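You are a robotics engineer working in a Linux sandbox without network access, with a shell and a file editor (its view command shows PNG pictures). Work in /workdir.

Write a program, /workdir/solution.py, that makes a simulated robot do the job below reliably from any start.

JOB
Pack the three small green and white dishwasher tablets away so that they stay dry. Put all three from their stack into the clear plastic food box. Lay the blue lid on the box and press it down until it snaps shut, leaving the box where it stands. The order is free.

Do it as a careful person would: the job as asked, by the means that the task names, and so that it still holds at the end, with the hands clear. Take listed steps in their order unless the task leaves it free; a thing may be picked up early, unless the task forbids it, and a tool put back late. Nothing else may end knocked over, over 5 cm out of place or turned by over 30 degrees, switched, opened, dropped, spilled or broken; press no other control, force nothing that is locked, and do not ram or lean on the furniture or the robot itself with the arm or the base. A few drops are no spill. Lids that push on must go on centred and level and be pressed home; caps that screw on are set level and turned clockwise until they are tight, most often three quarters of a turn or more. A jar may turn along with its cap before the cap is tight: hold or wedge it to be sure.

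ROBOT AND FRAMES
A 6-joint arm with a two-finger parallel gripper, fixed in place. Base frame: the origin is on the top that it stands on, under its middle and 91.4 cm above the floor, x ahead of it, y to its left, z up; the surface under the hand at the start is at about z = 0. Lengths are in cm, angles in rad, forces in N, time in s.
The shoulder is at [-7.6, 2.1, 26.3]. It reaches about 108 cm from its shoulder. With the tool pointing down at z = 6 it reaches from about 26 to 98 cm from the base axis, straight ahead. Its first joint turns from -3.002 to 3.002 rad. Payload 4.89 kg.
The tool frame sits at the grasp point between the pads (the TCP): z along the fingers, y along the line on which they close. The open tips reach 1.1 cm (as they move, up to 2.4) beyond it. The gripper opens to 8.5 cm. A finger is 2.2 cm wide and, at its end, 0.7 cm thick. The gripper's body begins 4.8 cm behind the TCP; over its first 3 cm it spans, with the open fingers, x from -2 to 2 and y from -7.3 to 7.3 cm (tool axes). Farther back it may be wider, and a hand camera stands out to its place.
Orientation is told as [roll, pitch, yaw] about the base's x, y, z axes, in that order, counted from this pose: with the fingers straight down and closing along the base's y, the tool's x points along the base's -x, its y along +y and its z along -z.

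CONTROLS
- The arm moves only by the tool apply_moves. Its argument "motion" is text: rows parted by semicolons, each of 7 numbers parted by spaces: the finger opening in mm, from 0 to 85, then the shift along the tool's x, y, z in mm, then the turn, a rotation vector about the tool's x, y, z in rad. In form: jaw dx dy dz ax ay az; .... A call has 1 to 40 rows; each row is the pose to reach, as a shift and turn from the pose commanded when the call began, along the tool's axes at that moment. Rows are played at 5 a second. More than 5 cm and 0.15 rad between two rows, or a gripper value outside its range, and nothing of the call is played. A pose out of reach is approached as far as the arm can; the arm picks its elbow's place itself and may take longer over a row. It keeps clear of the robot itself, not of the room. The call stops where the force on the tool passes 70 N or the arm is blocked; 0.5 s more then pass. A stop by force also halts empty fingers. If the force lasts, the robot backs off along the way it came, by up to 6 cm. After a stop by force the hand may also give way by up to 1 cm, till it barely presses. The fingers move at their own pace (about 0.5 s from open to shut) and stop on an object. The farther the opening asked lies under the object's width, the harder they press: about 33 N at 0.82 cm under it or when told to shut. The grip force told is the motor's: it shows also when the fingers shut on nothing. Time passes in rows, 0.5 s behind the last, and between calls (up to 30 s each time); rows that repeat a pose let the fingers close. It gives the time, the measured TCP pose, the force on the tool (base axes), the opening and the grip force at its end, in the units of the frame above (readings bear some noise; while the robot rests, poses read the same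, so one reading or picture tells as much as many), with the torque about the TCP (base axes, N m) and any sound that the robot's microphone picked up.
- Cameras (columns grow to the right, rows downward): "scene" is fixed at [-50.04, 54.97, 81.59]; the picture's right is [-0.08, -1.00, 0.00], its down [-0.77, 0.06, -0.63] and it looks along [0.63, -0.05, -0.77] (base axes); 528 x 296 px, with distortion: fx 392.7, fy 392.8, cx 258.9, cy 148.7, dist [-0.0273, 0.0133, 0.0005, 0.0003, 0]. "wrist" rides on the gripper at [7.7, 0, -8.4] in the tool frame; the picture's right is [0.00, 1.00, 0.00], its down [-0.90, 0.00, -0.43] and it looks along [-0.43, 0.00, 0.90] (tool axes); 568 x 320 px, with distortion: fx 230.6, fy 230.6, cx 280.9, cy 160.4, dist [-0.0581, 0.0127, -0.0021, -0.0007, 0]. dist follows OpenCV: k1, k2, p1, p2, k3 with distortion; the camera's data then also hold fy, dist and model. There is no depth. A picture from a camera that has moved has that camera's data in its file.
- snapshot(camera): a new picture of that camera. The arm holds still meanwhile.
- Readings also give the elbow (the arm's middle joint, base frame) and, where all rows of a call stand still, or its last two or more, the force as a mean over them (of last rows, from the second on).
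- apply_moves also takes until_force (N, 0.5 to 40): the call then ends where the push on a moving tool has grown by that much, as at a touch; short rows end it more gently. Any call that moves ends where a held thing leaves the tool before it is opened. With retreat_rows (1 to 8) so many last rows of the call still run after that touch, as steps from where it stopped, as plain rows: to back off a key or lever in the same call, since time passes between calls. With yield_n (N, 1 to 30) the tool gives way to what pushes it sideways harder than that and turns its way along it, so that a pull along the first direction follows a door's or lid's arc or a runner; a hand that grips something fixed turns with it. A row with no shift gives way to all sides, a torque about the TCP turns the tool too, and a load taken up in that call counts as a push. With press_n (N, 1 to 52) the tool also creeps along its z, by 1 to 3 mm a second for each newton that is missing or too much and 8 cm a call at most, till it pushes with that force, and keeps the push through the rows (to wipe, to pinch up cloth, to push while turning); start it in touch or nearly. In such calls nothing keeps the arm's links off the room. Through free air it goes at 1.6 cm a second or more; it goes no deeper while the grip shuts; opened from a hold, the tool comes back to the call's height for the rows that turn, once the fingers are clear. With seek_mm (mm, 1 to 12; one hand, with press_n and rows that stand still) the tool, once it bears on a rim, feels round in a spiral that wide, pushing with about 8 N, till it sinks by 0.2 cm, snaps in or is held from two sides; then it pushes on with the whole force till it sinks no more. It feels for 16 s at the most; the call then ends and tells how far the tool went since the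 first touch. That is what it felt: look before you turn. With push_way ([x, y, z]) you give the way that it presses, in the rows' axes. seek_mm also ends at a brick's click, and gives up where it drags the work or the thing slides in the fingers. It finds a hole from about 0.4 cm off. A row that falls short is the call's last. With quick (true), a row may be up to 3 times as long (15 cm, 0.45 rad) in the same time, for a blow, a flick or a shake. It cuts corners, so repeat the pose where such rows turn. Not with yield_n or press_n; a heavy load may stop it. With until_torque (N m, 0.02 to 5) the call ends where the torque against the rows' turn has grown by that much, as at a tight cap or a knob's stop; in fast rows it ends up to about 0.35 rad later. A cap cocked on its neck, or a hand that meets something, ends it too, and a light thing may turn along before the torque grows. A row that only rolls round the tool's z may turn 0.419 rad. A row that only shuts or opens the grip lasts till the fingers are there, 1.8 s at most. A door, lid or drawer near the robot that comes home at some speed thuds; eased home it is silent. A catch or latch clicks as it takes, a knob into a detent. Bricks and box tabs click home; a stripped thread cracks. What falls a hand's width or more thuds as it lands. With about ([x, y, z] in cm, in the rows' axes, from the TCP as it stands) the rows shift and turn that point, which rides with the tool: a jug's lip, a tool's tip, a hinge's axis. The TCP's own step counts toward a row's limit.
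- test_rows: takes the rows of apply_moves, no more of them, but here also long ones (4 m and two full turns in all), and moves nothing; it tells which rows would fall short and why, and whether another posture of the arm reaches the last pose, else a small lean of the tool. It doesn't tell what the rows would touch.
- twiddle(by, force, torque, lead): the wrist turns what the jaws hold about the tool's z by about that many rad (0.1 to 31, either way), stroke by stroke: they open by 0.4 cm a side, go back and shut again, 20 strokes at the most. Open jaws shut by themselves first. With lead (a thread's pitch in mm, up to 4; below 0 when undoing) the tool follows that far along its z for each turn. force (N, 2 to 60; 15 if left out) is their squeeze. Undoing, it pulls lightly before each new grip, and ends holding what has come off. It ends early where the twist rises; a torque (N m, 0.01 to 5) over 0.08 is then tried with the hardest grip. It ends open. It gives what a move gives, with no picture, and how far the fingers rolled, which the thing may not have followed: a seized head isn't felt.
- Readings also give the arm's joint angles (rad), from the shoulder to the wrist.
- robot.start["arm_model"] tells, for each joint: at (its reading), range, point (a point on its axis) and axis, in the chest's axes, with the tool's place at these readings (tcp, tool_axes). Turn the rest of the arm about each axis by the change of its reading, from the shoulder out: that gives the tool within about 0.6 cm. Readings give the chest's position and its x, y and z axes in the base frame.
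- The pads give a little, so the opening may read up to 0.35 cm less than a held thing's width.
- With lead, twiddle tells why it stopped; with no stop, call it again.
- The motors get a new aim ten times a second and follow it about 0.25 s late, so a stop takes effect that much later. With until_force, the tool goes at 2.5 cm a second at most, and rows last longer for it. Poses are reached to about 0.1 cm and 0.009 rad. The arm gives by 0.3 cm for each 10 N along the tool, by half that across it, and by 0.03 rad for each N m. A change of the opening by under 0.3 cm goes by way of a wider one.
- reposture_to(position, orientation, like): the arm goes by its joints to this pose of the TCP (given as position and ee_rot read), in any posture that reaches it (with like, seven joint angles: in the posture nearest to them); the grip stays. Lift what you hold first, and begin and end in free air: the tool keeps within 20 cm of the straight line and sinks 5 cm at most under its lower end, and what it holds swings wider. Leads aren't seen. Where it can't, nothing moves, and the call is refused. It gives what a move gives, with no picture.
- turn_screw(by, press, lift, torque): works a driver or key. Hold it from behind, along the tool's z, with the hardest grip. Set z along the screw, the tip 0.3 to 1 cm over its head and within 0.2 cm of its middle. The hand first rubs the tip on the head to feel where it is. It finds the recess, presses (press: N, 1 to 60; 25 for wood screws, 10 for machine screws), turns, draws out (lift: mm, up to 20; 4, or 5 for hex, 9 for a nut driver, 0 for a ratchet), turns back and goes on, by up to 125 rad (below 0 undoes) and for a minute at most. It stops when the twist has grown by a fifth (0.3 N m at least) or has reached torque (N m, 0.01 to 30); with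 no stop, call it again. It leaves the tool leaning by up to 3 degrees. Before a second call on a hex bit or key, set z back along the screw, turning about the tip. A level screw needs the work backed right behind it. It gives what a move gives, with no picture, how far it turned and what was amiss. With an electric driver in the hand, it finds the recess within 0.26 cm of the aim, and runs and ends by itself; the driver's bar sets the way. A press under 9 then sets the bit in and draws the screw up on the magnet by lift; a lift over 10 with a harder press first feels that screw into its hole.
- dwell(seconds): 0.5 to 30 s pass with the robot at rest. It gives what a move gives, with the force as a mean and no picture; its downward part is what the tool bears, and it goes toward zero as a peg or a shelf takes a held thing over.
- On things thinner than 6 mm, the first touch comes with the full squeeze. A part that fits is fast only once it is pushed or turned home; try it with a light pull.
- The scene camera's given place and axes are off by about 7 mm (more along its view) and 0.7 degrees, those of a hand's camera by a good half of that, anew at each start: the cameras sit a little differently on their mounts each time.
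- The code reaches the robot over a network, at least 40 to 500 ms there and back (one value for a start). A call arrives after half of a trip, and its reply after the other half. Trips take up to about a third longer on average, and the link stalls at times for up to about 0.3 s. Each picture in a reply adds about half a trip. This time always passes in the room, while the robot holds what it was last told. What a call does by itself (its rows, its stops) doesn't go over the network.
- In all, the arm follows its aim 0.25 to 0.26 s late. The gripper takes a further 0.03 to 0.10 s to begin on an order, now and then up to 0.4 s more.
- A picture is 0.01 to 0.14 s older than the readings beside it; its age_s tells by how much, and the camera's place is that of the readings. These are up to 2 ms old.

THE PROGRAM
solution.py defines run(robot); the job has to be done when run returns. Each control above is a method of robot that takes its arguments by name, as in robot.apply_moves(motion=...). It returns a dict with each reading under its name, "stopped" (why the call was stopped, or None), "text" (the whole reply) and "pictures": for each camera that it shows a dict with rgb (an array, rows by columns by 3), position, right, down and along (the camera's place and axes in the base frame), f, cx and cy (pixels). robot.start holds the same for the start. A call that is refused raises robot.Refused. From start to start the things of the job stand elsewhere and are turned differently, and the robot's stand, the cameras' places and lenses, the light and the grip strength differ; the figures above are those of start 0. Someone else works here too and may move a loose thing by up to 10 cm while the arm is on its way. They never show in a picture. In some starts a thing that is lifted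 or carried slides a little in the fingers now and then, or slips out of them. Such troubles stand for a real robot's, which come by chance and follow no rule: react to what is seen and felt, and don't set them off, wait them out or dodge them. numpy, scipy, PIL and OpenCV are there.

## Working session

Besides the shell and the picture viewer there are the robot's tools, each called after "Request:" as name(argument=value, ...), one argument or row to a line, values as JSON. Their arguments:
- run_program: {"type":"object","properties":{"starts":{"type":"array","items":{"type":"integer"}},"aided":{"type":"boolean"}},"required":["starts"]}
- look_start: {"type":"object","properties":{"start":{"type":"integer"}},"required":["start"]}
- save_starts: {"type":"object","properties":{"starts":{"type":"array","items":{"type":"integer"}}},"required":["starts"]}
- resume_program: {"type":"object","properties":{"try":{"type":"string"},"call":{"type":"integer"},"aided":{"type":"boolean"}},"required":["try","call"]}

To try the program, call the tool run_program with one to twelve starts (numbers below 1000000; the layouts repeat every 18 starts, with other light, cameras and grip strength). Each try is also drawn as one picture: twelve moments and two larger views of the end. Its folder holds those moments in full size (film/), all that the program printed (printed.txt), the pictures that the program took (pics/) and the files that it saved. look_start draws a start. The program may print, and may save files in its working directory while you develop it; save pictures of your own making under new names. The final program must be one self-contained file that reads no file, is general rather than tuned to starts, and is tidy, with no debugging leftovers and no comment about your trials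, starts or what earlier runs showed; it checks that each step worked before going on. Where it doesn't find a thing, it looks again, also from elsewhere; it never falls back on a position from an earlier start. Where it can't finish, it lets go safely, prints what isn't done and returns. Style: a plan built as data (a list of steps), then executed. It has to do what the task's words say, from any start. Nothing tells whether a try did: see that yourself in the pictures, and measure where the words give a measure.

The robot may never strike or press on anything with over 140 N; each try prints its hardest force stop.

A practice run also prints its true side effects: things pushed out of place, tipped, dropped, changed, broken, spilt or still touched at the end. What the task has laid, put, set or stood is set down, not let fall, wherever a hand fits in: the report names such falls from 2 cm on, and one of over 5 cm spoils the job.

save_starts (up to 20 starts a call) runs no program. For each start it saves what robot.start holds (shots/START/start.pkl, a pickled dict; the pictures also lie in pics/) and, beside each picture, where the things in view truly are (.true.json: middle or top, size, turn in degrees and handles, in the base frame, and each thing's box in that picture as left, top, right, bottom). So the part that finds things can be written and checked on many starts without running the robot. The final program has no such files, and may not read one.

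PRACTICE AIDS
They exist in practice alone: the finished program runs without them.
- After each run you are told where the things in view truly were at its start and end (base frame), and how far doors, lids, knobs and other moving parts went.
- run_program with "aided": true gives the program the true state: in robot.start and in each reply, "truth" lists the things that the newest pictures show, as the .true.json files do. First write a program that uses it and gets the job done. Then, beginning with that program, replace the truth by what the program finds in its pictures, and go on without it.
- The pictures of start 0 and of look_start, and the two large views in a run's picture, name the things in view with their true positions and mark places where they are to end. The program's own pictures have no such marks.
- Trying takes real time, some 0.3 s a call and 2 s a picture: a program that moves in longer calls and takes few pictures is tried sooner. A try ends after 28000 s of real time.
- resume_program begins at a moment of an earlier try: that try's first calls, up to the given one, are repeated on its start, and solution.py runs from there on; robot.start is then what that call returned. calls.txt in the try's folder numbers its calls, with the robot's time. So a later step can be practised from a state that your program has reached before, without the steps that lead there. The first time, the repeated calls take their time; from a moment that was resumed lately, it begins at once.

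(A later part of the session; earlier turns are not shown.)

```bash
cd /workdir/dev && wc -l part1.py part2.py && cat build.sh && cat part1.py
```

```text
  515 part1.py
  645 part2.py
 1160 total
#!/bin/sh
cd /workdir
if [ "$1" = final ]; then cat dev/part1.py dev/part2.py > solution.py; else cat dev/part1.py dev/part2.py dev/debug.py $1 > solution.py; fi
python3 -c "import ast;ast.parse(open('solution.py').read())" && python3 -m pyflakes solution.py 2>/dev/null; wc -l solution.py
"""Pack three dishwasher tablets into the clear food box and snap its lid shut.

Things are found by fitting their outlines to the pictures. The lid is wider than the gripper, so
it is pinched by its raised rim. It has only a millimetre of play on the box, so it is hooked on
aslant, first over one end and then over one side, which lines box and lid up with each other.

Lengths are in cm and angles in rad. A pose is a 4 x 4 matrix, in the base frame unless told.
"""
from dataclasses import dataclass
from functools import partial
from itertools import chain, combinations, product
from typing import Callable

import cv2
import numpy as np
from numpy.linalg import inv, norm
from scipy.spatial.transform import Rotation

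# ------------------------------------------------------------------------------------ geometry


def shift(x=0.0, y=0.0, z=0.0):
    pose = np.eye(4)
    pose[:3, 3] = x, y, z
    return pose


def turn(x=0.0, y=0.0, z=0.0):
    """The pose turned by this rotation vector."""
    pose = np.eye(4)
    pose[:3, :3] = cv2.Rodrigues(np.array([x, y, z], float))[0]
    return pose


def from_vector(vector):
    return shift(*vector[:3]) @ turn(*vector[3:])


def to_vector(pose):
    return np.r_[pose[:3, 3], Rotation.from_matrix(pose[:3, :3]).as_rotvec()]


def transform(pose, points):
    return np.asarray(points, float) @ pose[:3, :3].T + pose[:3, 3]


def place_of(pose):
    return pose[:3, 3]


def yaw_of(pose):
    """The heading of the pose's y axis, counted from the base's y axis."""
    return np.arctan2(-pose[0, 1], pose[1, 1])


def tilt_of(pose):
    return np.arccos(min(1.0, abs(pose[2, 2])))


def at_height(pose, z):
    return shift(z=z - pose[2, 3]) @ pose


def levelled(pose, z):
    return shift(pose[0, 3], pose[1, 3], z) @ turn(z=yaw_of(pose))


def apart(a, b):
    """The distance between two poses, seen from above."""
    return norm(a[:2, 3] - b[:2, 3])


def wrap(angle, period=2 * np.pi):
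    return (angle + period / 2) % period - period / 2


def facing_like(pose, other):
    """Of the two equal poses of an oblong thing, the one that faces more like the other pose."""
    return pose if pose[:3, 0] @ other[:3, 0] >= 0 else pose @ turn(z=np.pi)


def both_ways(pose):
    return [pose, pose @ turn(z=np.pi)]


def block(xs, ys, zs):
    return np.array(list(product(xs, ys, zs)), float)


def ring(half_length, half_width, radius, z):
    """Points round a level rectangle with rounded corners."""
    angle = (np.linspace(0, 1, 9) + np.arange(4)[:, None]).ravel() * np.pi / 2
    side = np.repeat([[1, 1], [-1, 1], [-1, -1], [1, -1]], 9, axis=0)
    xy = side * [half_length - radius, half_width - radius] + radius * np.c_[np.cos(angle), np.sin(angle)]
    return np.c_[xy, np.full(len(xy), z)]


def gap_to(points, pose, half_length, half_width):
    """How far the points lie outside a rectangle, seen from above; negative inside it."""
    over = abs(transform(inv(pose), points)[..., :2]) - [half_length, half_width]
    return norm(np.maximum(over, 0), axis=-1) + np.minimum(over.max(axis=-1), 0)


# ---------------------------------------------------------------------------------- the things

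TABLETS = 3
TABLET_SIZE = (3.6, 2.6, 1.6)
TOPPLED_SIZES = [TABLET_SIZE, (3.6, 1.6, 2.6), (2.6, 1.6, 3.6)]
TABLET_GREEN = np.vstack([ring(1.77, 1.27, 0.33, 0.62), ring(1.79, 1.29, 0.35, 0.25)])

# The box's frame lies on the counter under its middle, with x along its length.
BOX_HALF = (8.1, 4.5)
BOX_HEIGHT = 6.1
BOX_FLOOR = 0.4
BOX_OUTSIDE = np.vstack([ring(8.07, 4.48, 2.55, 5.95), ring(8.07, 4.48, 2.55, 5.35), ring(6.8, 3.25, 1.8, 0.1)])
BOX_BOTTOM = ring(6.76, 3.18, 1.8, 0.1)

# The lid's frame lies in the middle of its underside, which rests on the box's rim when shut.
LID_HALF = (8.5, 4.9)
LID_INSIDE_HALF = (8.2, 4.6)
LID_SKIRT = 0.9
LID_TABS = 1.9
LID_PANEL = 0.41
LID_RIM_WIDTH = 1.2
LID_TAB_WIDTH = 5.0
LID_OUTSIDE = np.vstack([ring(8.46 - inset, 4.85 - inset, 2.95 - inset, z) for inset, z in
                         [(0, -0.9), (0, 0.52), (0.08, 0.65), (0.25, 0.73), (0.5, 0.77)]])
LID_BODY = np.vstack([ring(*LID_HALF, 2.95, z) for z in (-LID_TABS, 0.8)]
                     + [block(np.linspace(-8.5, 8.5, 9), np.linspace(-4.5, 4.5, 5), [-LID_SKIRT])[5:-5]])


@dataclass
class Tablet:
    """A tablet's middle, with z up, and its size along that pose's axes."""
    pose: np.ndarray
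    size: tuple = TABLET_SIZE

    @property
    def foot(self):
        return self.pose[2, 3] - self.size[2] / 2

    @property
    def corners(self):
        return block(*[(-s / 2, s / 2) for s in self.size])

    def rest_on_pile(self):
        """Evens out the measured height if the tablet lies on the counter or on other tablets."""
        layer = max(0, round(self.foot / TABLET_SIZE[2])) * TABLET_SIZE[2]
        if self.foot < 0 or abs(self.foot - layer) < 0.55:
            self.pose = at_height(self.pose, layer + self.size[2] / 2)


# --------------------------------------------------------------------------------- the gripper

DOWN = np.diag([-1.0, 1.0, -1.0, 1.0])
CAMERA_OFFSET = 7.7
CAMERA_BODY = block((3, 10), (-3, 3), (-11, -6.5))


def tip_reach(opening):
    """How far the finger tips stand out beyond the TCP."""
    return np.interp(opening, [0, 1.5, 4, 6, 8.5], [2.39, 2.43, 2.26, 1.9, 1.09])


def hand_parts(opening):
    """The gripper as convex parts, each given by its corners in the tool's frame."""
    tip, pad = tip_reach(opening), opening / 2
    waist = block((-1.2, 1.2), (pad, pad + 1.6), [tip - 3.3])
    knuckle = block((-1.9, 1.9), (pad, pad + 3.3), [tip - 4.9])
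    finger = np.vstack([block((-1.1, 1.1), (pad, pad + 1.1), [tip]), waist])
    links = np.vstack([knuckle, block((-2, 2), (0.5, 7.3), [-6.5])])
    side = [finger, np.vstack([waist, knuckle]), links]
    return side + [part * [1, -1, 1] for part in side] + [block((-2.8, 2.8), (-4, 4), (-7, -6.5))]


def room(points, obstacles):
    """The least distance from the points to upright blocks: (pose, half length, half width, top)."""
    return min((np.maximum(gap_to(points, pose, length, width), points[:, 2] - top).min()
                for pose, length, width, top in obstacles), default=np.inf)


def hand_points(opening):
    """Points all over the gripper and its camera, in the tool's frame."""
    pairs = [pair for part in hand_parts(opening) + [CAMERA_BODY] for pair in combinations(part, 2)]
    return np.vstack([np.linspace(a, b, 6) for a, b in pairs])


# ---------------------------------------------------------------------------------- perception


class View:
    """A picture with its camera, its colour measures and the part of it that nothing hides."""

    def __init__(self, picture, mount=np.eye(4), hidden=()):
        self.nominal = shift(*picture["position"])
        axes = np.array([picture[key] for key in ("right", "down", "along")], float).T
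        self.nominal[:3, :3] = Rotation.from_matrix(axes).as_matrix()
        self.camera = self.nominal @ mount
        self.matrix = np.array([[picture["f"], 0, picture["cx"]],
                                [0, picture.get("fy", picture["f"]), picture["cy"]], [0, 0, 1]], float)
        self.dist = np.array(picture.get("dist", np.zeros(5)), float)
        rgb = cv2.GaussianBlur(np.asarray(picture["rgb"], np.float32), (0, 0), 0.6)
        red, green, blue = cv2.split(rgb)
        self.blueness = blue - red
        self.greenness = green - red
        self.paleness = blue / (red + 5)
        self.is_blue = (blue > 1.25 * red + 6) & (blue > 1.12 * green)
        self.is_green = (green > 1.13 * red + 4) & (green > 1.06 * blue) & (green < 1.75 * blue)
        blocked = np.ones(red.shape, bool)
        blocked[2:-2, 2:-2] = False
        for points in hidden:
            blocked |= self.cover(points, margin=4)
        self.clear = ~blocked

    def rays(self, points, camera=None):
        local = transform(inv(self.camera if camera is None else camera), points)
        return local[:, :2] / np.maximum(local[:, 2:], 0.5)

    def project(self, points, camera=None):
        x, y = np.clip(self.rays(points, camera), -3, 3).T
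        k1, k2, p1, p2, k3 = self.dist
        r2 = np.minimum(x * x + y * y, 2.5)
        gain = 1 + r2 * (k1 + r2 * (k2 + r2 * k3))
        bent = np.c_[x * gain + 2 * p1 * x * y + p2 * (r2 + 2 * x * x),
                     y * gain + p1 * (r2 + 2 * y * y) + 2 * p2 * x * y]
        return bent * np.diag(self.matrix)[:2] + self.matrix[:2, 2]

    def on_plane(self, pixels, z):
        """Where the pixels' rays meet the level plane at this height."""
        flat = cv2.undistortPoints(np.asarray(pixels, float).reshape(-1, 1, 2), self.matrix, self.dist)[:, 0]
        way = np.c_[flat, np.ones(len(flat))] @ self.camera[:3, :3].T
        return place_of(self.camera) + way * (z - self.camera[2, 3]) / np.minimum(way[:, 2:], -0.05)

    def cover(self, points, margin=0):
        """The pixels that a convex body covers."""
        mask = np.zeros(self.blueness.shape, np.uint8)
        hull = cv2.convexHull(np.round(self.project(points)).astype(np.int32))
        cv2.fillConvexPoly(mask, hull, 1)
        if margin:
            cv2.polylines(mask, [hull], True, 1, 2 * margin)
        return mask > 0

    def share(self, mask, points):
        """The share of a convex body's unhidden pixels that lies in the mask."""
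        covered = self.cover(points) & self.clear
        return mask[covered].mean() if covered.any() else 0.0

    @staticmethod
    def sample(image, pixels):
        xy = np.asarray(pixels, np.float32).reshape(len(pixels), -1, 2)
        values = cv2.remap(np.asarray(image, np.float32), xy, None, cv2.INTER_LINEAR)
        return values.reshape(np.shape(pixels)[:-1])


@dataclass
class Edges:
    """Points of a thing's outline, in its own frame, and the picture's edges that match them."""
    view: View
    points: np.ndarray
    pixels: np.ndarray
    normals: np.ndarray
    visible: int
    total: int

    def misfit(self, pose, camera=None):
        return np.sum((self.view.project(transform(pose, self.points), camera) - self.pixels) * self.normals, axis=1)


@dataclass
class Fit:
    pose: np.ndarray
    match: float
    seen: float


def trace(view, pose, body, image, least_step, reach, wanted=None):
    """Search along a convex body's outline for the edges at which the image falls outwards."""
    rays = view.rays(transform(pose, body))
    hull = cv2.convexHull(rays.astype(np.float32), returnPoints=False)[:, 0]
    hull = np.r_[hull, hull[0]]
    length = np.r_[0, np.cumsum(norm(np.diff(rays[hull], axis=0), axis=1))]
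    count = int(np.clip(length[-1] * view.matrix[0, 0] / 3, 24, 240))
    spots = np.linspace(0, length[-1], count, endpoint=False)
    points = np.column_stack([np.interp(spots, length, column) for column in body[hull].T])
    pixels = view.project(transform(pose, points))
    along = np.roll(pixels, -1, axis=0) - np.roll(pixels, 1, axis=0)
    along /= norm(along, axis=1, keepdims=True) + 1e-9
    normals = along[:, ::-1] * [1, -1]
    normals *= np.sign(np.sum(normals * (pixels - pixels.mean(axis=0))))

    offsets = np.arange(-reach - 1, reach + 1.01, 0.5)
    lines = pixels[:, None] + offsets[:, None] * normals[:, None]
    profile = np.mean([view.sample(image, lines + k * along[:, None]) for k in (-1, 0, 1)], axis=0)
    clear = view.sample(view.clear, lines) > 0.99
    fall = (profile[:, :-4] - profile[:, 4:]) * (clear[:, :-4] & clear[:, 4:])
    offsets = offsets[2:-2]
    best = np.clip(np.argmax(fall * np.exp(-0.5 * (offsets / reach) ** 2), axis=1), 1, len(offsets) - 2)
    before, peak, after = (fall[np.arange(count), best + k] for k in (-1, 0, 1))
    fine = np.clip((before - after) / np.minimum(2 * (before - 2 * peak + after), -1e-6), -1, 1)
    found = pixels + (offsets[best] + fine / 2)[:, None] * normals

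    used = np.ones(count, bool) if wanted is None else wanted(points)
    visible = used & clear[:, clear.shape[1] // 2]
    good = visible & (peak > least_step)
    return Edges(view, points[good], found[good], normals[good], visible.sum(), used.sum())


def solve(misfit, start, spread, softness):
    """Robust least squares for parameters that are expected to be zero, within their spread."""
    values = np.array(start, float)
    for _ in range(3):
        error = misfit(values)
        slope = np.column_stack([(misfit(values + step) - error) / 1e-4 for step in 1e-4 * np.eye(len(values))])
        weighted = slope.T / (1 + (error / softness) ** 2) / softness ** 2
        values -= np.linalg.solve(weighted @ slope + np.diag(spread ** -2.0), weighted @ error + values / spread ** 2)
    return values


def fit(tracer, view, start, spread, reaches):
    """Move a thing from its start pose until its outline lies on the picture's edges."""
    change = np.zeros(6)
    for reach in reaches:
        edges = tracer(view, start @ from_vector(change), reach)
        if sum(len(e.points) for e in edges) < 8:
            return Fit(start, 0.0, 0.0)
        change = solve(lambda v: np.concatenate([e.misfit(start @ from_vector(v)) for e in edges]),
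                       change, np.array(spread, float), max(0.6, reach / 3))
    pose = start @ from_vector(change)
    edges = tracer(view, pose, 3)
    visible = sum(e.visible for e in edges)
    matched = sum(np.sum(abs(e.misfit(pose)) < 1.1) for e in edges)
    return Fit(pose, matched / max(visible, 1), visible / max(sum(e.total for e in edges), 1))


STANDING = (3, 3, 1e-4, 1e-4, 1e-4, 0.5)
LEVEL = (3, 3, 2, 1e-4, 1e-4, 0.5)
LOOSE = (3, 3, 3, 0.15, 0.15, 0.5)


def lid_edges(view, pose, reach):
    def beside_tabs(points):
        return abs(points[:, 1]) > 2.8
    return [trace(view, pose, LID_OUTSIDE, view.blueness, 14, reach, beside_tabs)]


def box_edges(view, pose, reach):
    paleness = np.minimum(view.paleness, 1.1)
    return [trace(view, pose, BOX_OUTSIDE, paleness, 0.015, reach),
            trace(view, pose, BOX_BOTTOM, -paleness, 0.012, reach)]


def green_edges(view, pose, reach):
    """The brighter surroundings bleed into the green, so its edges are taken a little further out."""
    edges = trace(view, pose, TABLET_GREEN, view.greenness, 8, reach)
    edges.pixels += 0.33 * edges.normals
    return [edges]


def blobs(mask, least_area):
    """The outer borders of the mask's patches."""
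    borders, _ = cv2.findContours(mask.astype(np.uint8), cv2.RETR_EXTERNAL, cv2.CHAIN_APPROX_NONE)
    return [border[:, 0] for border in borders if cv2.contourArea(border) >= least_area]


def rectangle(view, border, z):
    """The smallest rectangle round a patch taken to lie at this height: pose, length, width."""
    (x, y), (a, b), degrees = cv2.minAreaRect(view.on_plane(border, z)[:, :2].astype(np.float32))
    return shift(x, y, z) @ turn(z=np.radians(degrees if a >= b else degrees + 90)), max(a, b), min(a, b)


def find_lid(view):
    """The lid's pose, whether it lies flat or leans on something, or None."""
    fits = []
    for border, z in product(blobs(view.is_blue & view.clear, 300), (LID_TABS, BOX_HEIGHT)):
        start, length, width = rectangle(view, border, z)
        if not (11 < length < 23 and 6 < width < 15):
            continue
        flat = fit(lid_edges, view, start, LEVEL, (14, 8, 4, 2))
        for found in (flat, fit(lid_edges, view, flat.pose, LOOSE, (14, 8, 5, 3, 2, 2))):
            blue = view.share(view.is_blue, transform(found.pose, LID_OUTSIDE))
            if found.match > 0.7 and found.seen > 0.55 and blue > 0.75 and -1 < found.pose[2, 3] < 11:
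                fits.append((found.match + 0.03 * (found is flat), found.pose))
    return max(fits, key=lambda entry: entry[0])[1] if fits else None


def lid_leads(view):
    """Where the lid seems to stand on the counter, judged from afar or from a part of it."""
    patches = [rectangle(view, border, LID_TABS) for border in blobs(view.is_blue & view.clear, 150)]
    fits = [fit(lid_edges, view, start, STANDING, (8, 5, 3, 2))
            for start, length, width in patches if 8 < length < 24 and 7 < width < 15]
    return [found.pose for found in fits if found.match > 0.85 and found.seen > 0.4]


def refit_box(view, start, least_seen=0.5):
    """The box's pose if it stands close to this one, or None."""
    found = fit(box_edges, view, start, STANDING, (8, 5, 3, 2))
    return found.pose if found.match > 0.55 and found.seen > least_seen else None


def box_candidates(view, around, cell=0.3, span=45):
    """Poses at which a plan view of the picture shows the box's pale rim and its darker bottom."""
    steps = np.arange(-span, span, cell)
    x, y = np.meshgrid(around[0] + steps, around[1] + steps)
    usable = view.clear & ~cv2.dilate(view.is_blue.astype(np.uint8), np.ones((7, 7), np.uint8)).astype(bool)
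    layers = []
    for outline, sign, step in ((BOX_OUTSIDE[:36], -1.0, 0.05), (BOX_BOTTOM, 1.0, 0.03)):
        pixels = view.project(np.c_[x.ravel(), y.ravel(), np.full(x.size, outline[0, 2])]).reshape(*x.shape, 2)
        plan = cv2.GaussianBlur(view.sample(view.paleness, pixels), (0, 0), 1.0)
        valid = cv2.erode((view.sample(usable, pixels) > 0.99).astype(np.uint8), np.ones((5, 5), np.uint8))
        rise_y, rise_x = np.gradient(3 * plan)
        scale = sign * valid / np.maximum(np.hypot(rise_x, rise_y), step)
        layers.append((outline, np.float32(rise_x * scale), np.float32(rise_y * scale)))
    yaws = np.radians(np.arange(0, 180, 4))
    half = int(11 / cell)
    scores = np.zeros((len(yaws), *x.shape), np.float32)
    for (k, yaw), (outline, rise_x, rise_y) in product(enumerate(yaws), layers):
        inside = np.zeros((2 * half + 1,) * 2, np.uint8)
        corners = (transform(turn(z=yaw), outline)[:, :2] / cell + half) * 16
        cv2.fillConvexPoly(inside, np.round(corners).astype(np.int32), 255, cv2.LINE_AA, 4)
        out_y, out_x = np.gradient(-np.float32(inside))
        total = np.hypot(out_x, out_y).sum()
        scores[k] += (cv2.filter2D(rise_x, -1, out_x) + cv2.filter2D(rise_y, -1, out_y)) / total
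    best = scores.max(axis=0)
    for _ in range(4):
        spot = np.unravel_index(np.argmax(best), best.shape)
        yield shift(x[spot], y[spot]) @ turn(z=yaws[np.argmax(scores[:, spot[0], spot[1]])])
        best[np.hypot(x - x[spot], y - y[spot]) < 3] = -np.inf


def find_box(view, least_seen=0.5):
    """The pose of the open box, or None."""
    middle = view.on_plane([view.matrix[:2, 2] * [1, 0.8]], 0)[0]
    fits = [fit(box_edges, view, start, STANDING, (4, 3, 2)) for start in box_candidates(view, middle)]
    fits = [found for found in fits if found.match > 0.55 and found.seen > least_seen
            and view.share(view.is_blue, transform(found.pose, BOX_OUTSIDE)) < 0.3]
    return max(fits, key=lambda found: found.match).pose if fits else None


def find_upright_tablets(view):
    """The tablets that show their green top."""
    tablets = []
    faces = cv2.morphologyEx((view.is_green & view.clear).astype(np.uint8), cv2.MORPH_OPEN, np.ones((5, 5), np.uint8))
    for border in blobs(faces, 50):
        fits = []
        for z in (0.8, 2.4, 4.0):
            start, length, width = rectangle(view, border, z + 0.5)
            if 2.4 < length < 5.6 and 1.6 < width < 4.6:
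                for quarter in (0, 1)[:1 + (length < 1.2 * width)]:
                    fits.append(fit(green_edges, view, start @ shift(z=-0.5) @ turn(z=quarter * np.pi / 2),
                                    LEVEL, (6, 4, 2, 2)))
        fits = [found for found in fits if found.match > 0.7 and found.seen > 0.6 and -1.5 < found.pose[2, 3] < 6.5]
        if fits:
            tablets.append(Tablet(max(fits, key=lambda found: found.match).pose))
    return tablets


def find_toppled_tablets(view, upright):
    """The tablets that lie on a side or with their white face up."""
    taken = np.zeros_like(view.clear)
    for tablet in upright:
        column = np.vstack([transform(at_height(tablet.pose, z), tablet.corners) for z in (0.8, tablet.pose[2, 3])])
        taken |= view.cover(column, margin=2)
    free = view.clear & ~taken & ~view.is_blue
    tablets = []
    counter = np.percentile(view.paleness[view.clear], 10)
    for paler in (1.45, 1.65, 1.85):
        body = ((view.paleness > paler * counter) | view.is_green) & free
        for border in blobs(cv2.morphologyEx(body.astype(np.uint8), cv2.MORPH_OPEN, np.ones((3, 3), np.uint8)), 60):
            found = toppled_tablet(view, border)
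            if found and all(apart(found.pose, other.pose) > 1.5 for other in tablets):
                tablets.append(found)
    return tablets


def toppled_tablet(view, border):
    """The toppled tablet that explains this pale or green patch, or None."""
    start, length, width = rectangle(view, border, 1.4)
    if not (2.2 < length < 6.5 and 1.2 < width < 5):
        return None
    fits = []
    for size, quarter in product(TOPPLED_SIZES, range(4)):
        half = np.array(size) / 2
        body = np.vstack([ring(half[0], half[1], 0.3, z) for z in (0.1 - half[2], half[2] - 0.1)])

        def edges(view, pose, reach):
            return [trace(view, pose, body, np.minimum(view.paleness, 0.95), 0.04, reach)]
        found = fit(edges, view, at_height(start, half[2] + 0.15) @ turn(z=quarter * np.pi / 4),
                    (3, 3, 0.1, 1e-4, 1e-4, 0.5), (7, 4, 2))
        green = view.share(view.is_green, transform(found.pose, body))
        if found.match > 0.75 and found.seen > 0.7 and (0.15 < green < 0.85 or size == TABLET_SIZE and green < 0.4):
            fits.append((found.match, Tablet(found.pose, size)))
    return max(fits, key=lambda entry: entry[0])[1] if fits else None


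def calibrate(views, lid):
    """The hand camera's error on its mount, from views of the lid standing on the counter.

    Gives the mount's correction, the lid's pose and the worst view's median misfit in pixels.
    """
    def poses(values):
        return lid @ from_vector(values[:6]), from_vector(values[6:])

    def misfits(values):
        pose, mount = poses(values)
        return [e.misfit(pose, e.view.nominal @ mount) for e in edges]
    spread = np.r_[STANDING, [0.2] * 3, [0.003] * 3]
    values = np.zeros(12)
    for reach in (24, 12, 6, 3, 2):
        pose, mount = poses(values)
        for view in views:
            view.camera = view.nominal @ mount
        edges = [lid_edges(view, pose, reach)[0] for view in views]
        values = solve(lambda v: np.concatenate(misfits(v)), values, spread, max(0.6, reach / 3))
    pose, mount = poses(values)
    return mount, pose, max(np.median(abs(error)) if len(error) > 20 else np.inf for error in misfits(values))
```

```bash
cd /workdir/dev && cat part2.py | head -420
```

```text
# ------------------------------------------------------------------------------------- the arm


class Trouble(Exception):
    """Something is not as it should be. The step in hand may be tried again."""


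@dataclass
class Load:
    """What the fingers hold: its pose in the tool's frame, and the pose from which it was taken."""
    name: str
    pose: np.ndarray
    origin: np.ndarray


class Arm:
    """Moves the tool from pose to pose and keeps track of where it is aimed and what it holds."""

    REACH_BY_HEIGHT = ([5, 14, 22, 36], [92.4, 91.6, 90.0, 85.2])
    TRAVEL_HEIGHT = 11.5

    def __init__(self, robot):
        self.robot = robot
        self.reading = robot.start
        self.axis = np.add(robot.start["chest position"], robot.start["arm_model"]["point"][0])[:2]
        self.aim = self.pose
        self.wrist_range = robot.start["arm_model"]["range"][-1][1]
        self.wrist_offset = self.distance(self.aim) * np.sin(yaw_of(self.outward(self.aim)) - robot.start["joint angles"][0])
        self.opening = min(self.width, 8.5)
        self.load = None
        self.sounds = ""

    @property
    def pose(self):
        pose = shift(*self.reading["position"])
        pose[:3, :3] = Rotation.from_euler("xyz", self.reading["ee_rot"]).as_matrix()
        return pose @ DOWN

    @property
    def width(self):
        return self.reading["gripper_width"]

    def outward(self, pose):
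        """The frame on the counter under the pose whose x axis points away from the arm's axis."""
        x, y = pose[:2, 3] - self.axis
        return shift(*pose[:2, 3]) @ turn(z=np.arctan2(y, x))

    def distance(self, pose):
        return norm(pose[:2, 3] - self.axis)

    def bearing(self, pose):
        """The first joint's angle with the tool at this pose."""
        return yaw_of(self.outward(pose)) - np.arcsin(self.wrist_offset / max(self.distance(pose), 20))

    def heading(self, pose):
        """The tool's yaw, counted in such a way that the wrist never has to pass its stop."""
        return self.bearing(pose) + wrap(yaw_of(pose) - self.bearing(pose))

    def overreach(self, pose):
        return max(0.0, self.distance(pose) - np.interp(pose[2, 3], *self.REACH_BY_HEIGHT))

    def within_reach(self, pose):
        return shift(*-self.overreach(pose) * self.outward(pose)[:3, 0]) @ pose

    def awkwardness(self, pose):
        """Large if the arm can hardly take this pose, otherwise a small measure of the way to it."""
        spare = self.wrist_range - abs(self.heading(pose) - self.bearing(pose))
        way = abs(self.heading(pose) - self.heading(self.aim)) + 0.05 * apart(pose, self.aim)
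        return 100 * (spare < 0.015) + (spare < 0.2) + 10 * self.overreach(pose) + 0.1 * way

    def is_near(self, pose, distance, angle):
        off = to_vector(inv(self.aim) @ pose)
        return norm(off[:3]) < distance and norm(off[3:]) < angle

    def path(self, start, goal, step, twist):
        """Poses, at most a step and a twist apart, that take the tool or its load straight to the goal."""
        pivot = shift(*place_of(self.load.pose)) if self.load else np.eye(4)
        ends = [np.r_[place_of(pose @ pivot), self.heading(pose), to_vector(turn(z=-yaw_of(pose)) @ pose @ DOWN)[3:]]
                for pose in (start, goal)]
        change = ends[1] - ends[0]
        count = int(np.ceil(max(norm(change[:3]) / step, (abs(change[3]) + norm(change[4:])) / twist, 1)))
        return [shift(*v[:3]) @ turn(z=v[3]) @ turn(*v[4:]) @ DOWN @ inv(pivot)
                for v in np.linspace(*ends, count + 1)[1:]]

    def play(self, poses, openings, until_force=None):
        """Runs the rows in one call and tells whether a touch ended it."""
        rows = [np.r_[10 * opening, to_vector(inv(self.aim) @ pose) * [10, 10, 10, 1, 1, 1]]
                for pose, opening in zip(poses, openings)]
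        motion = "; ".join(" ".join(f"{value:.5f}" for value in row) for row in rows)
        guard = {"until_force": until_force} if until_force else {}
        self.reading = self.robot.apply_moves(motion=motion, **guard)
        self.aim, self.opening = poses[-1], openings[-1]
        self.sounds += f" {self.reading.get('heard') or ''}"
        stopped = self.reading["stopped"]
        if stopped or not self.is_near(self.pose, 0.35, 0.03):
            self.aim = self.pose
        lost = "left the tool" in (stopped or "")
        if self.load and (lost or self.width < self.opening + 0.3):
            name, self.load = self.load.name, None
            raise Trouble(f"the {name} is no longer in the fingers")
        if lost:
            return self.move(poses[-1], until_force=until_force)
        if stopped and not until_force:
            raise Trouble(f"the arm was {stopped}")
        return bool(stopped)

    def move(self, *goals, step=3.5, twist=0.13, until_force=None):
        """Goes through the goals in straight lines and tells whether a touch ended the move."""
        poses = [self.aim]
        for goal in goals:
            poses += self.path(poses[-1], goal, step, twist)
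        poses = poses[1:] + poses[-1:] * (until_force is None)
        most = 40 if until_force else 22
        for first in range(0, len(poses), most):
            part = poses[first:first + most]
            if self.play(part, [self.opening] * len(part), until_force):
                return True
        return False

    def travel(self, goal):
        """Goes to the goal over the top of the things on the counter."""
        if self.is_near(goal, 1.5, 0.2):
            self.move(goal)
        else:
            low = [pose for pose in (self.aim, goal) if pose[2, 3] < self.TRAVEL_HEIGHT]
            self.move(*[at_height(pose, self.TRAVEL_HEIGHT) for pose in low], goal)

    def rise(self, height):
        if self.aim[2, 3] < height:
            self.move(self.within_reach(at_height(self.aim, height)), step=2)

    def settle(self, tolerance=0.06):
        """Takes up the play in the joints, so that the tool is where it is aimed."""
        goal = self.aim
        for _ in range(3):
            if self.is_near(self.pose, tolerance, 0.006):
                break
            self.aim = goal @ from_vector(0.7 * to_vector(inv(goal) @ self.pose))
            self.play([goal], [self.opening])

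    def set_opening(self, opening):
        if opening != self.opening:
            self.play([self.aim] * 3, [opening] * 3)

    def grasp(self, name, thing, width):
        """Closes the fingers firmly on a thing of this pose and width."""
        self.play([self.aim] * 4, [max(0.0, width - 1.2)] * 4)
        if abs(self.width - width) > 0.35:
            found = self.width
            self.set_opening(found + 1.0)
            raise Trouble(f"the fingers closed to {found:.1f} cm, not on the {name}")
        self.load = Load(name, inv(self.pose) @ thing, thing)

    def release(self):
        """Eases the squeeze and opens just enough to let go."""
        self.load = None
        openings = np.arange(self.width + 0.5, self.opening + 0.3, -0.4)[::-1].tolist()
        openings += openings[-1:] * 2
        self.play([self.aim] * len(openings), openings)


# ------------------------------------------------------------------------------------- the job

SEARCH = [(0, 64, 28), (0, 50, 20), (0, 76, 20), (0.15, 60, 24), (-0.15, 60, 24)]
TIP_OVER_FOOT = 0.5
SLOT_RANGE = 4.3
SLOT_LEAN = 0.2
HOVER_HEIGHT = 10.2


@dataclass
class LidGrip:
    """A way to hold the lid: the tool's poses in the lid's frame, and how far the lid can shift in it."""
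    pose: np.ndarray
    entry: np.ndarray
    width: float
    opening: float
    play: tuple
    cost: float


TAB_PINCH = shift(x=-LID_HALF[0] - 0.7, z=tip_reach(LID_TAB_WIDTH) - LID_TABS + 0.4) @ turn(z=np.pi) @ DOWN
RIM_PINCH = shift(y=LID_RIM_WIDTH / 2 - LID_HALF[1], z=tip_reach(LID_RIM_WIDTH) + LID_PANEL + 0.02) @ DOWN
BY_TAB = LidGrip(TAB_PINCH, TAB_PINCH @ shift(x=-0.95), LID_TAB_WIDTH, 5.8, (0.3, 0.01, 2, 0.001, 0.15, 0.002), cost=0)
BY_RIM = [LidGrip(pose, pose @ shift(z=-0.3), LID_RIM_WIDTH, 2.6, LOOSE, cost=5) for pose in both_ways(RIM_PINCH)]


@dataclass
class Hook:
    """One move of hooking the lid on: a point of the lid goes to a place by the box's rim."""
    point: tuple
    place: tuple
    pitch: float
    roll: float
    step: float = 0.1
    force: float = 1.2

    def lid_pose(self, box):
        return (box @ shift(z=BOX_HEIGHT) @ shift(*self.place) @ turn(x=self.roll) @ turn(y=self.pitch)
                @ inv(shift(*self.point)))


SKIRT_END = (LID_INSIDE_HALF[0], 0, -LID_SKIRT)
SKIRT_SIDE = (0, -LID_INSIDE_HALF[1], -LID_SKIRT)
OVER_THE_END = Hook(SKIRT_END, (8.7, -0.55, 1.8), 0.12, 0.13)
HOOK_ON = [
    Hook(SKIRT_END, (8.7, -0.55, 0.1), 0.12, 0.13, step=0.12),
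    Hook(SKIRT_END, (8.0, -0.55, 0.1), 0.12, 0.13, step=0.15, force=3),
    Hook(SKIRT_END, (7.8, -0.55, 0.1), 0.0, 0.13),
    Hook(SKIRT_SIDE, (-0.35, -4.4, -0.5), 0.0, 0.13, step=0.15, force=3),
    Hook(SKIRT_SIDE, (-0.35, -4.2, -0.5), 0.0, 0.0),
]
SEAT = Hook(SKIRT_SIDE, (-0.35, -4.25, -1.3), 0.0, 0.0, step=0.06)


def is_seated(lid):
    return abs(lid[2, 3] - BOX_HEIGHT) < 0.33 and tilt_of(lid) < 0.04


def is_standing(lid):
    return abs(lid[2, 3] - LID_TABS) < 0.5 and tilt_of(lid) < 0.06


class Job:
    """The steps of the job, with what is known about where the things are."""

    def __init__(self, robot):
        self.robot = robot
        self.arm = Arm(robot)
        self.mount = np.eye(4)
        self.view = self.lid = self.lid_home = self.grip = self.box = self.tablet = None
        self.loose = []
        self.packed = []
        self.unsure = False

    # Looking

    def look(self):
        """A picture from the hand, in which the hand and its load are hidden."""
        picture = self.robot.snapshot(camera="wrist")["pictures"]["wrist"]
        hand, load = self.arm.pose, self.arm.load
        hidden = [transform(hand, part) for part in hand_parts(self.arm.width)]
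        if load and load.name == "lid":
            self.measure_held_lid(View(picture, self.mount, hidden))
            hidden.append(transform(hand @ load.pose, LID_OUTSIDE))
        elif load:
            hidden.append(transform(hand @ load.pose, 1.3 * Tablet(load.pose).corners))
        self.view = View(picture, self.mount, hidden)
        return self.view

    def measure_held_lid(self, view):
        hand, load = self.arm.pose, self.arm.load
        found = fit(lid_edges, view, hand @ load.pose, self.grip.play, (24, 14, 8, 5, 3, 2, 2))
        if found.match < 0.7 or tilt_of(inv(hand) @ found.pose) > 0.45:
            raise Trouble("the lid sits badly in the fingers")
        load.pose = inv(hand) @ found.pose

    def viewpoints(self, frame, height, ahead):
        """The two poses that have the frame's x axis across the picture, the handier one first."""
        poses = [self.arm.within_reach(side @ DOWN @ shift(x=ahead - CAMERA_OFFSET))
                 for side in both_ways(levelled(frame, height) @ turn(z=np.pi / 2))]
        return sorted(poses, key=self.arm.awkwardness)

    def leads(self):
        """Places that tell in which direction to search, the surest first."""
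        yield from (pose for pose in (self.box, self.lid) if pose is not None)
        scene = View(self.robot.snapshot(camera="scene")["pictures"]["scene"])
        yield from lid_leads(scene)
        for _ in range(4):
            view = self.look()
            yield from lid_leads(view) + [tablet.pose for tablet in find_upright_tablets(view)]
            around = self.arm.aim @ turn(z=np.pi / 2)
            self.arm.move(min(around, around @ turn(z=0.7), key=self.arm.awkwardness))

    def lookouts(self, last):
        """Poses from which to search. Each place is viewed from both sides, in case of glare."""
        if last is not None:
            yield from self.viewpoints(self.arm.outward(last), height=22, ahead=9)
        tried = []
        for lead in self.leads():
            bearing = yaw_of(self.arm.outward(lead))
            if all(abs(wrap(bearing - other)) > 0.25 for other in tried):
                tried.append(bearing)
                for swing, distance, height in SEARCH:
                    frame = shift(*self.arm.axis) @ turn(z=bearing + swing) @ shift(x=distance)
                    yield from self.viewpoints(frame, height, ahead=0.3 * height + 1.5)
            if self.lid is not None:
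                return

    def locate(self, name, last, find, close_view):
        """Finds a thing, and returns once it has been seen from the close view that belongs to it."""
        direct = [] if last is None or self.unsure else [close_view(last)]
        for viewpoint in chain(direct, self.lookouts(last)):
            for _ in range(4):
                self.arm.travel(self.arm.within_reach(viewpoint))
                found = find(self.look())
                if found is None:
                    break
                viewpoint = close_view(found)
                if self.arm.is_near(self.arm.within_reach(viewpoint), 1.5, 0.2):
                    self.unsure = False
                    return found
        raise Trouble(f"the {name} was not found")

    def see_lid(self, view):
        lid = find_lid(view)
        if lid is not None and is_standing(lid):
            lid = fit(lid_edges, view, levelled(lid, LID_TABS), STANDING, (5, 3, 2)).pose
        if lid is not None:
            self.lid = lid
        return lid

    def see_box(self, view):
        box = None if self.box is None else refit_box(view, self.box)
        if box is None:
            box = find_box(view)
        if box is not None:
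            self.box = box if self.box is None else facing_like(box, self.box)
            return self.box
        return None

    def is_in_box(self, tablet):
        return gap_to(place_of(tablet.pose), self.box, *BOX_HALF) < -1.2

    def see_tablet(self, view):
        """The pose of the tablet to take next: the top one of those nearest to the last one seen."""
        self.see_box(view)
        upright = find_upright_tablets(view)
        self.loose = [tablet for tablet in upright if not self.is_in_box(tablet)]
        if not self.loose:
            self.loose = [tablet for tablet in find_toppled_tablets(view, upright)
                          if not self.is_in_box(tablet) and apart(tablet.pose, self.box) < 35]
        if not self.loose:
            return None
        near = self.box if self.tablet is None else self.tablet.pose
        self.tablet = min(self.loose, key=lambda tablet: apart(tablet.pose, near) - 3 * tablet.foot)
        return self.tablet.pose

    def box_view(self, box):
        return self.viewpoints(box, height=12.5, ahead=3.2)[0]

    def check_box(self):
        """Looks into the box and notes the tablets in it, in the box's frame."""
        self.locate("box", self.box, self.see_box, self.box_view)
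        seen = find_upright_tablets(self.view)
        inside = [Tablet(inv(self.box) @ tablet.pose, tablet.size) for tablet in seen if self.is_in_box(tablet)]
        if len(inside) >= len(self.packed):
            self.packed = inside
        outside = [tablet for tablet in seen if not self.is_in_box(tablet)]
        if self.tablet is None and outside:
            self.tablet = min(outside, key=lambda tablet: apart(tablet.pose, self.box))

    def line_up_camera(self):
        """Measures how the hand's camera sits on its mount, by viewing the lid from two sides."""
        def high_view(lid):
            return self.viewpoints(self.arm.outward(lid) @ shift(x=-7), height=22, ahead=8)[0]
        lid = self.locate("lid", self.lid, self.see_lid, high_view)
        views = [self.view]
        for pose in self.viewpoints(self.arm.outward(lid), height=self.arm.TRAVEL_HEIGHT, ahead=5):
            self.arm.travel(pose)
            views.append(self.look())
        self.arm.travel(high_view(lid))
        views.append(self.look())
        mount, lid, misfit = calibrate(views, levelled(lid, LID_TABS))
        if misfit > 0.7:
            raise Trouble("the pictures of the lid do not agree")
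        self.mount, self.lid, self.lid_home = mount, lid, lid

    # The tablets

    def tablet_grip(self):
        """The grip on the chosen tablet that keeps best clear of its neighbours, and its width."""
        tablet = self.tablet
        obstacles = [(self.box, *BOX_HALF, BOX_HEIGHT), (self.lid, *LID_HALF, self.lid[2, 3] + 0.8)]
        obstacles += [(other.pose, other.size[0] / 2, other.size[1] / 2, other.foot + other.size[2])
                      for other in self.loose if other is not tablet]
        options = []
        for quarter, lean in product(range(4), (0, 0.25, -0.25, 0.5, -0.5)):
            width = tablet.size[1 - quarter % 2]
            tips = at_height(tablet.pose, tablet.foot + TIP_OVER_FOOT + 1.1 * abs(np.sin(lean)))
            grip = tips @ turn(z=quarter * np.pi / 2) @ DOWN @ turn(y=lean) @ shift(z=-tip_reach(width))
            gap = room(transform(grip, hand_points(width + 1.6)), obstacles)
            cost = 10 * max(0.0, 0.6 - gap) + 2 * (quarter % 2) + 4 * abs(lean) + self.arm.awkwardness(grip)
            options.append((cost, grip, width))
        return min(options, key=lambda option: option[0])[1:]

    @staticmethod
    def backed_off(grip, height):
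        """The pose on the grip's line of approach at this height."""
        return grip @ shift(z=(height - grip[2, 3]) / grip[2, 2])

    def pick_up_tablet(self):
        def hover(_):
            return self.backed_off(self.tablet_grip()[0], HOVER_HEIGHT)
        self.arm.set_opening(TABLET_SIZE[1] + 1.6)
        self.locate("next tablet", self.tablet and self.tablet.pose, self.see_tablet, hover)
        self.tablet.rest_on_pile()
        grip, width = self.tablet_grip()
        self.arm.set_opening(width + 1.6)
        self.arm.move(self.backed_off(grip, HOVER_HEIGHT))
        self.arm.settle(0.12)
        if self.arm.move(grip, step=0.4, until_force=3):
            self.arm.move(self.backed_off(grip, HOVER_HEIGHT), step=2)
            raise Trouble("the hand met something on its way to the tablet")
        self.arm.settle(0.15)
        self.arm.grasp("tablet", self.tablet.pose, width)
        self.arm.move(self.backed_off(grip, self.arm.TRAVEL_HEIGHT), step=2)

    def free_slot(self):
        """The place along the box that leaves the fingers most room; the ends are filled first."""
        half = self.arm.width / 2 + 1.0
        outline = np.vstack([np.linspace((x, -1.8, 0), (x, 1.8, 0), 7) for x in np.linspace(-half, half, 9)])
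        obstacles = [(tablet.pose, tablet.size[0] / 2, tablet.size[1] / 2, BOX_HEIGHT) for tablet in self.packed]
        farthest = SLOT_RANGE - max(0.0, self.arm.width - TABLET_SIZE[1]) / 2
        return max(np.linspace(-farthest, farthest, 41),
                   key=lambda x: min(room(outline + [x, 0, 0], obstacles), 1.5) + 0.01 * abs(x))

    def put_in_box(self):
```

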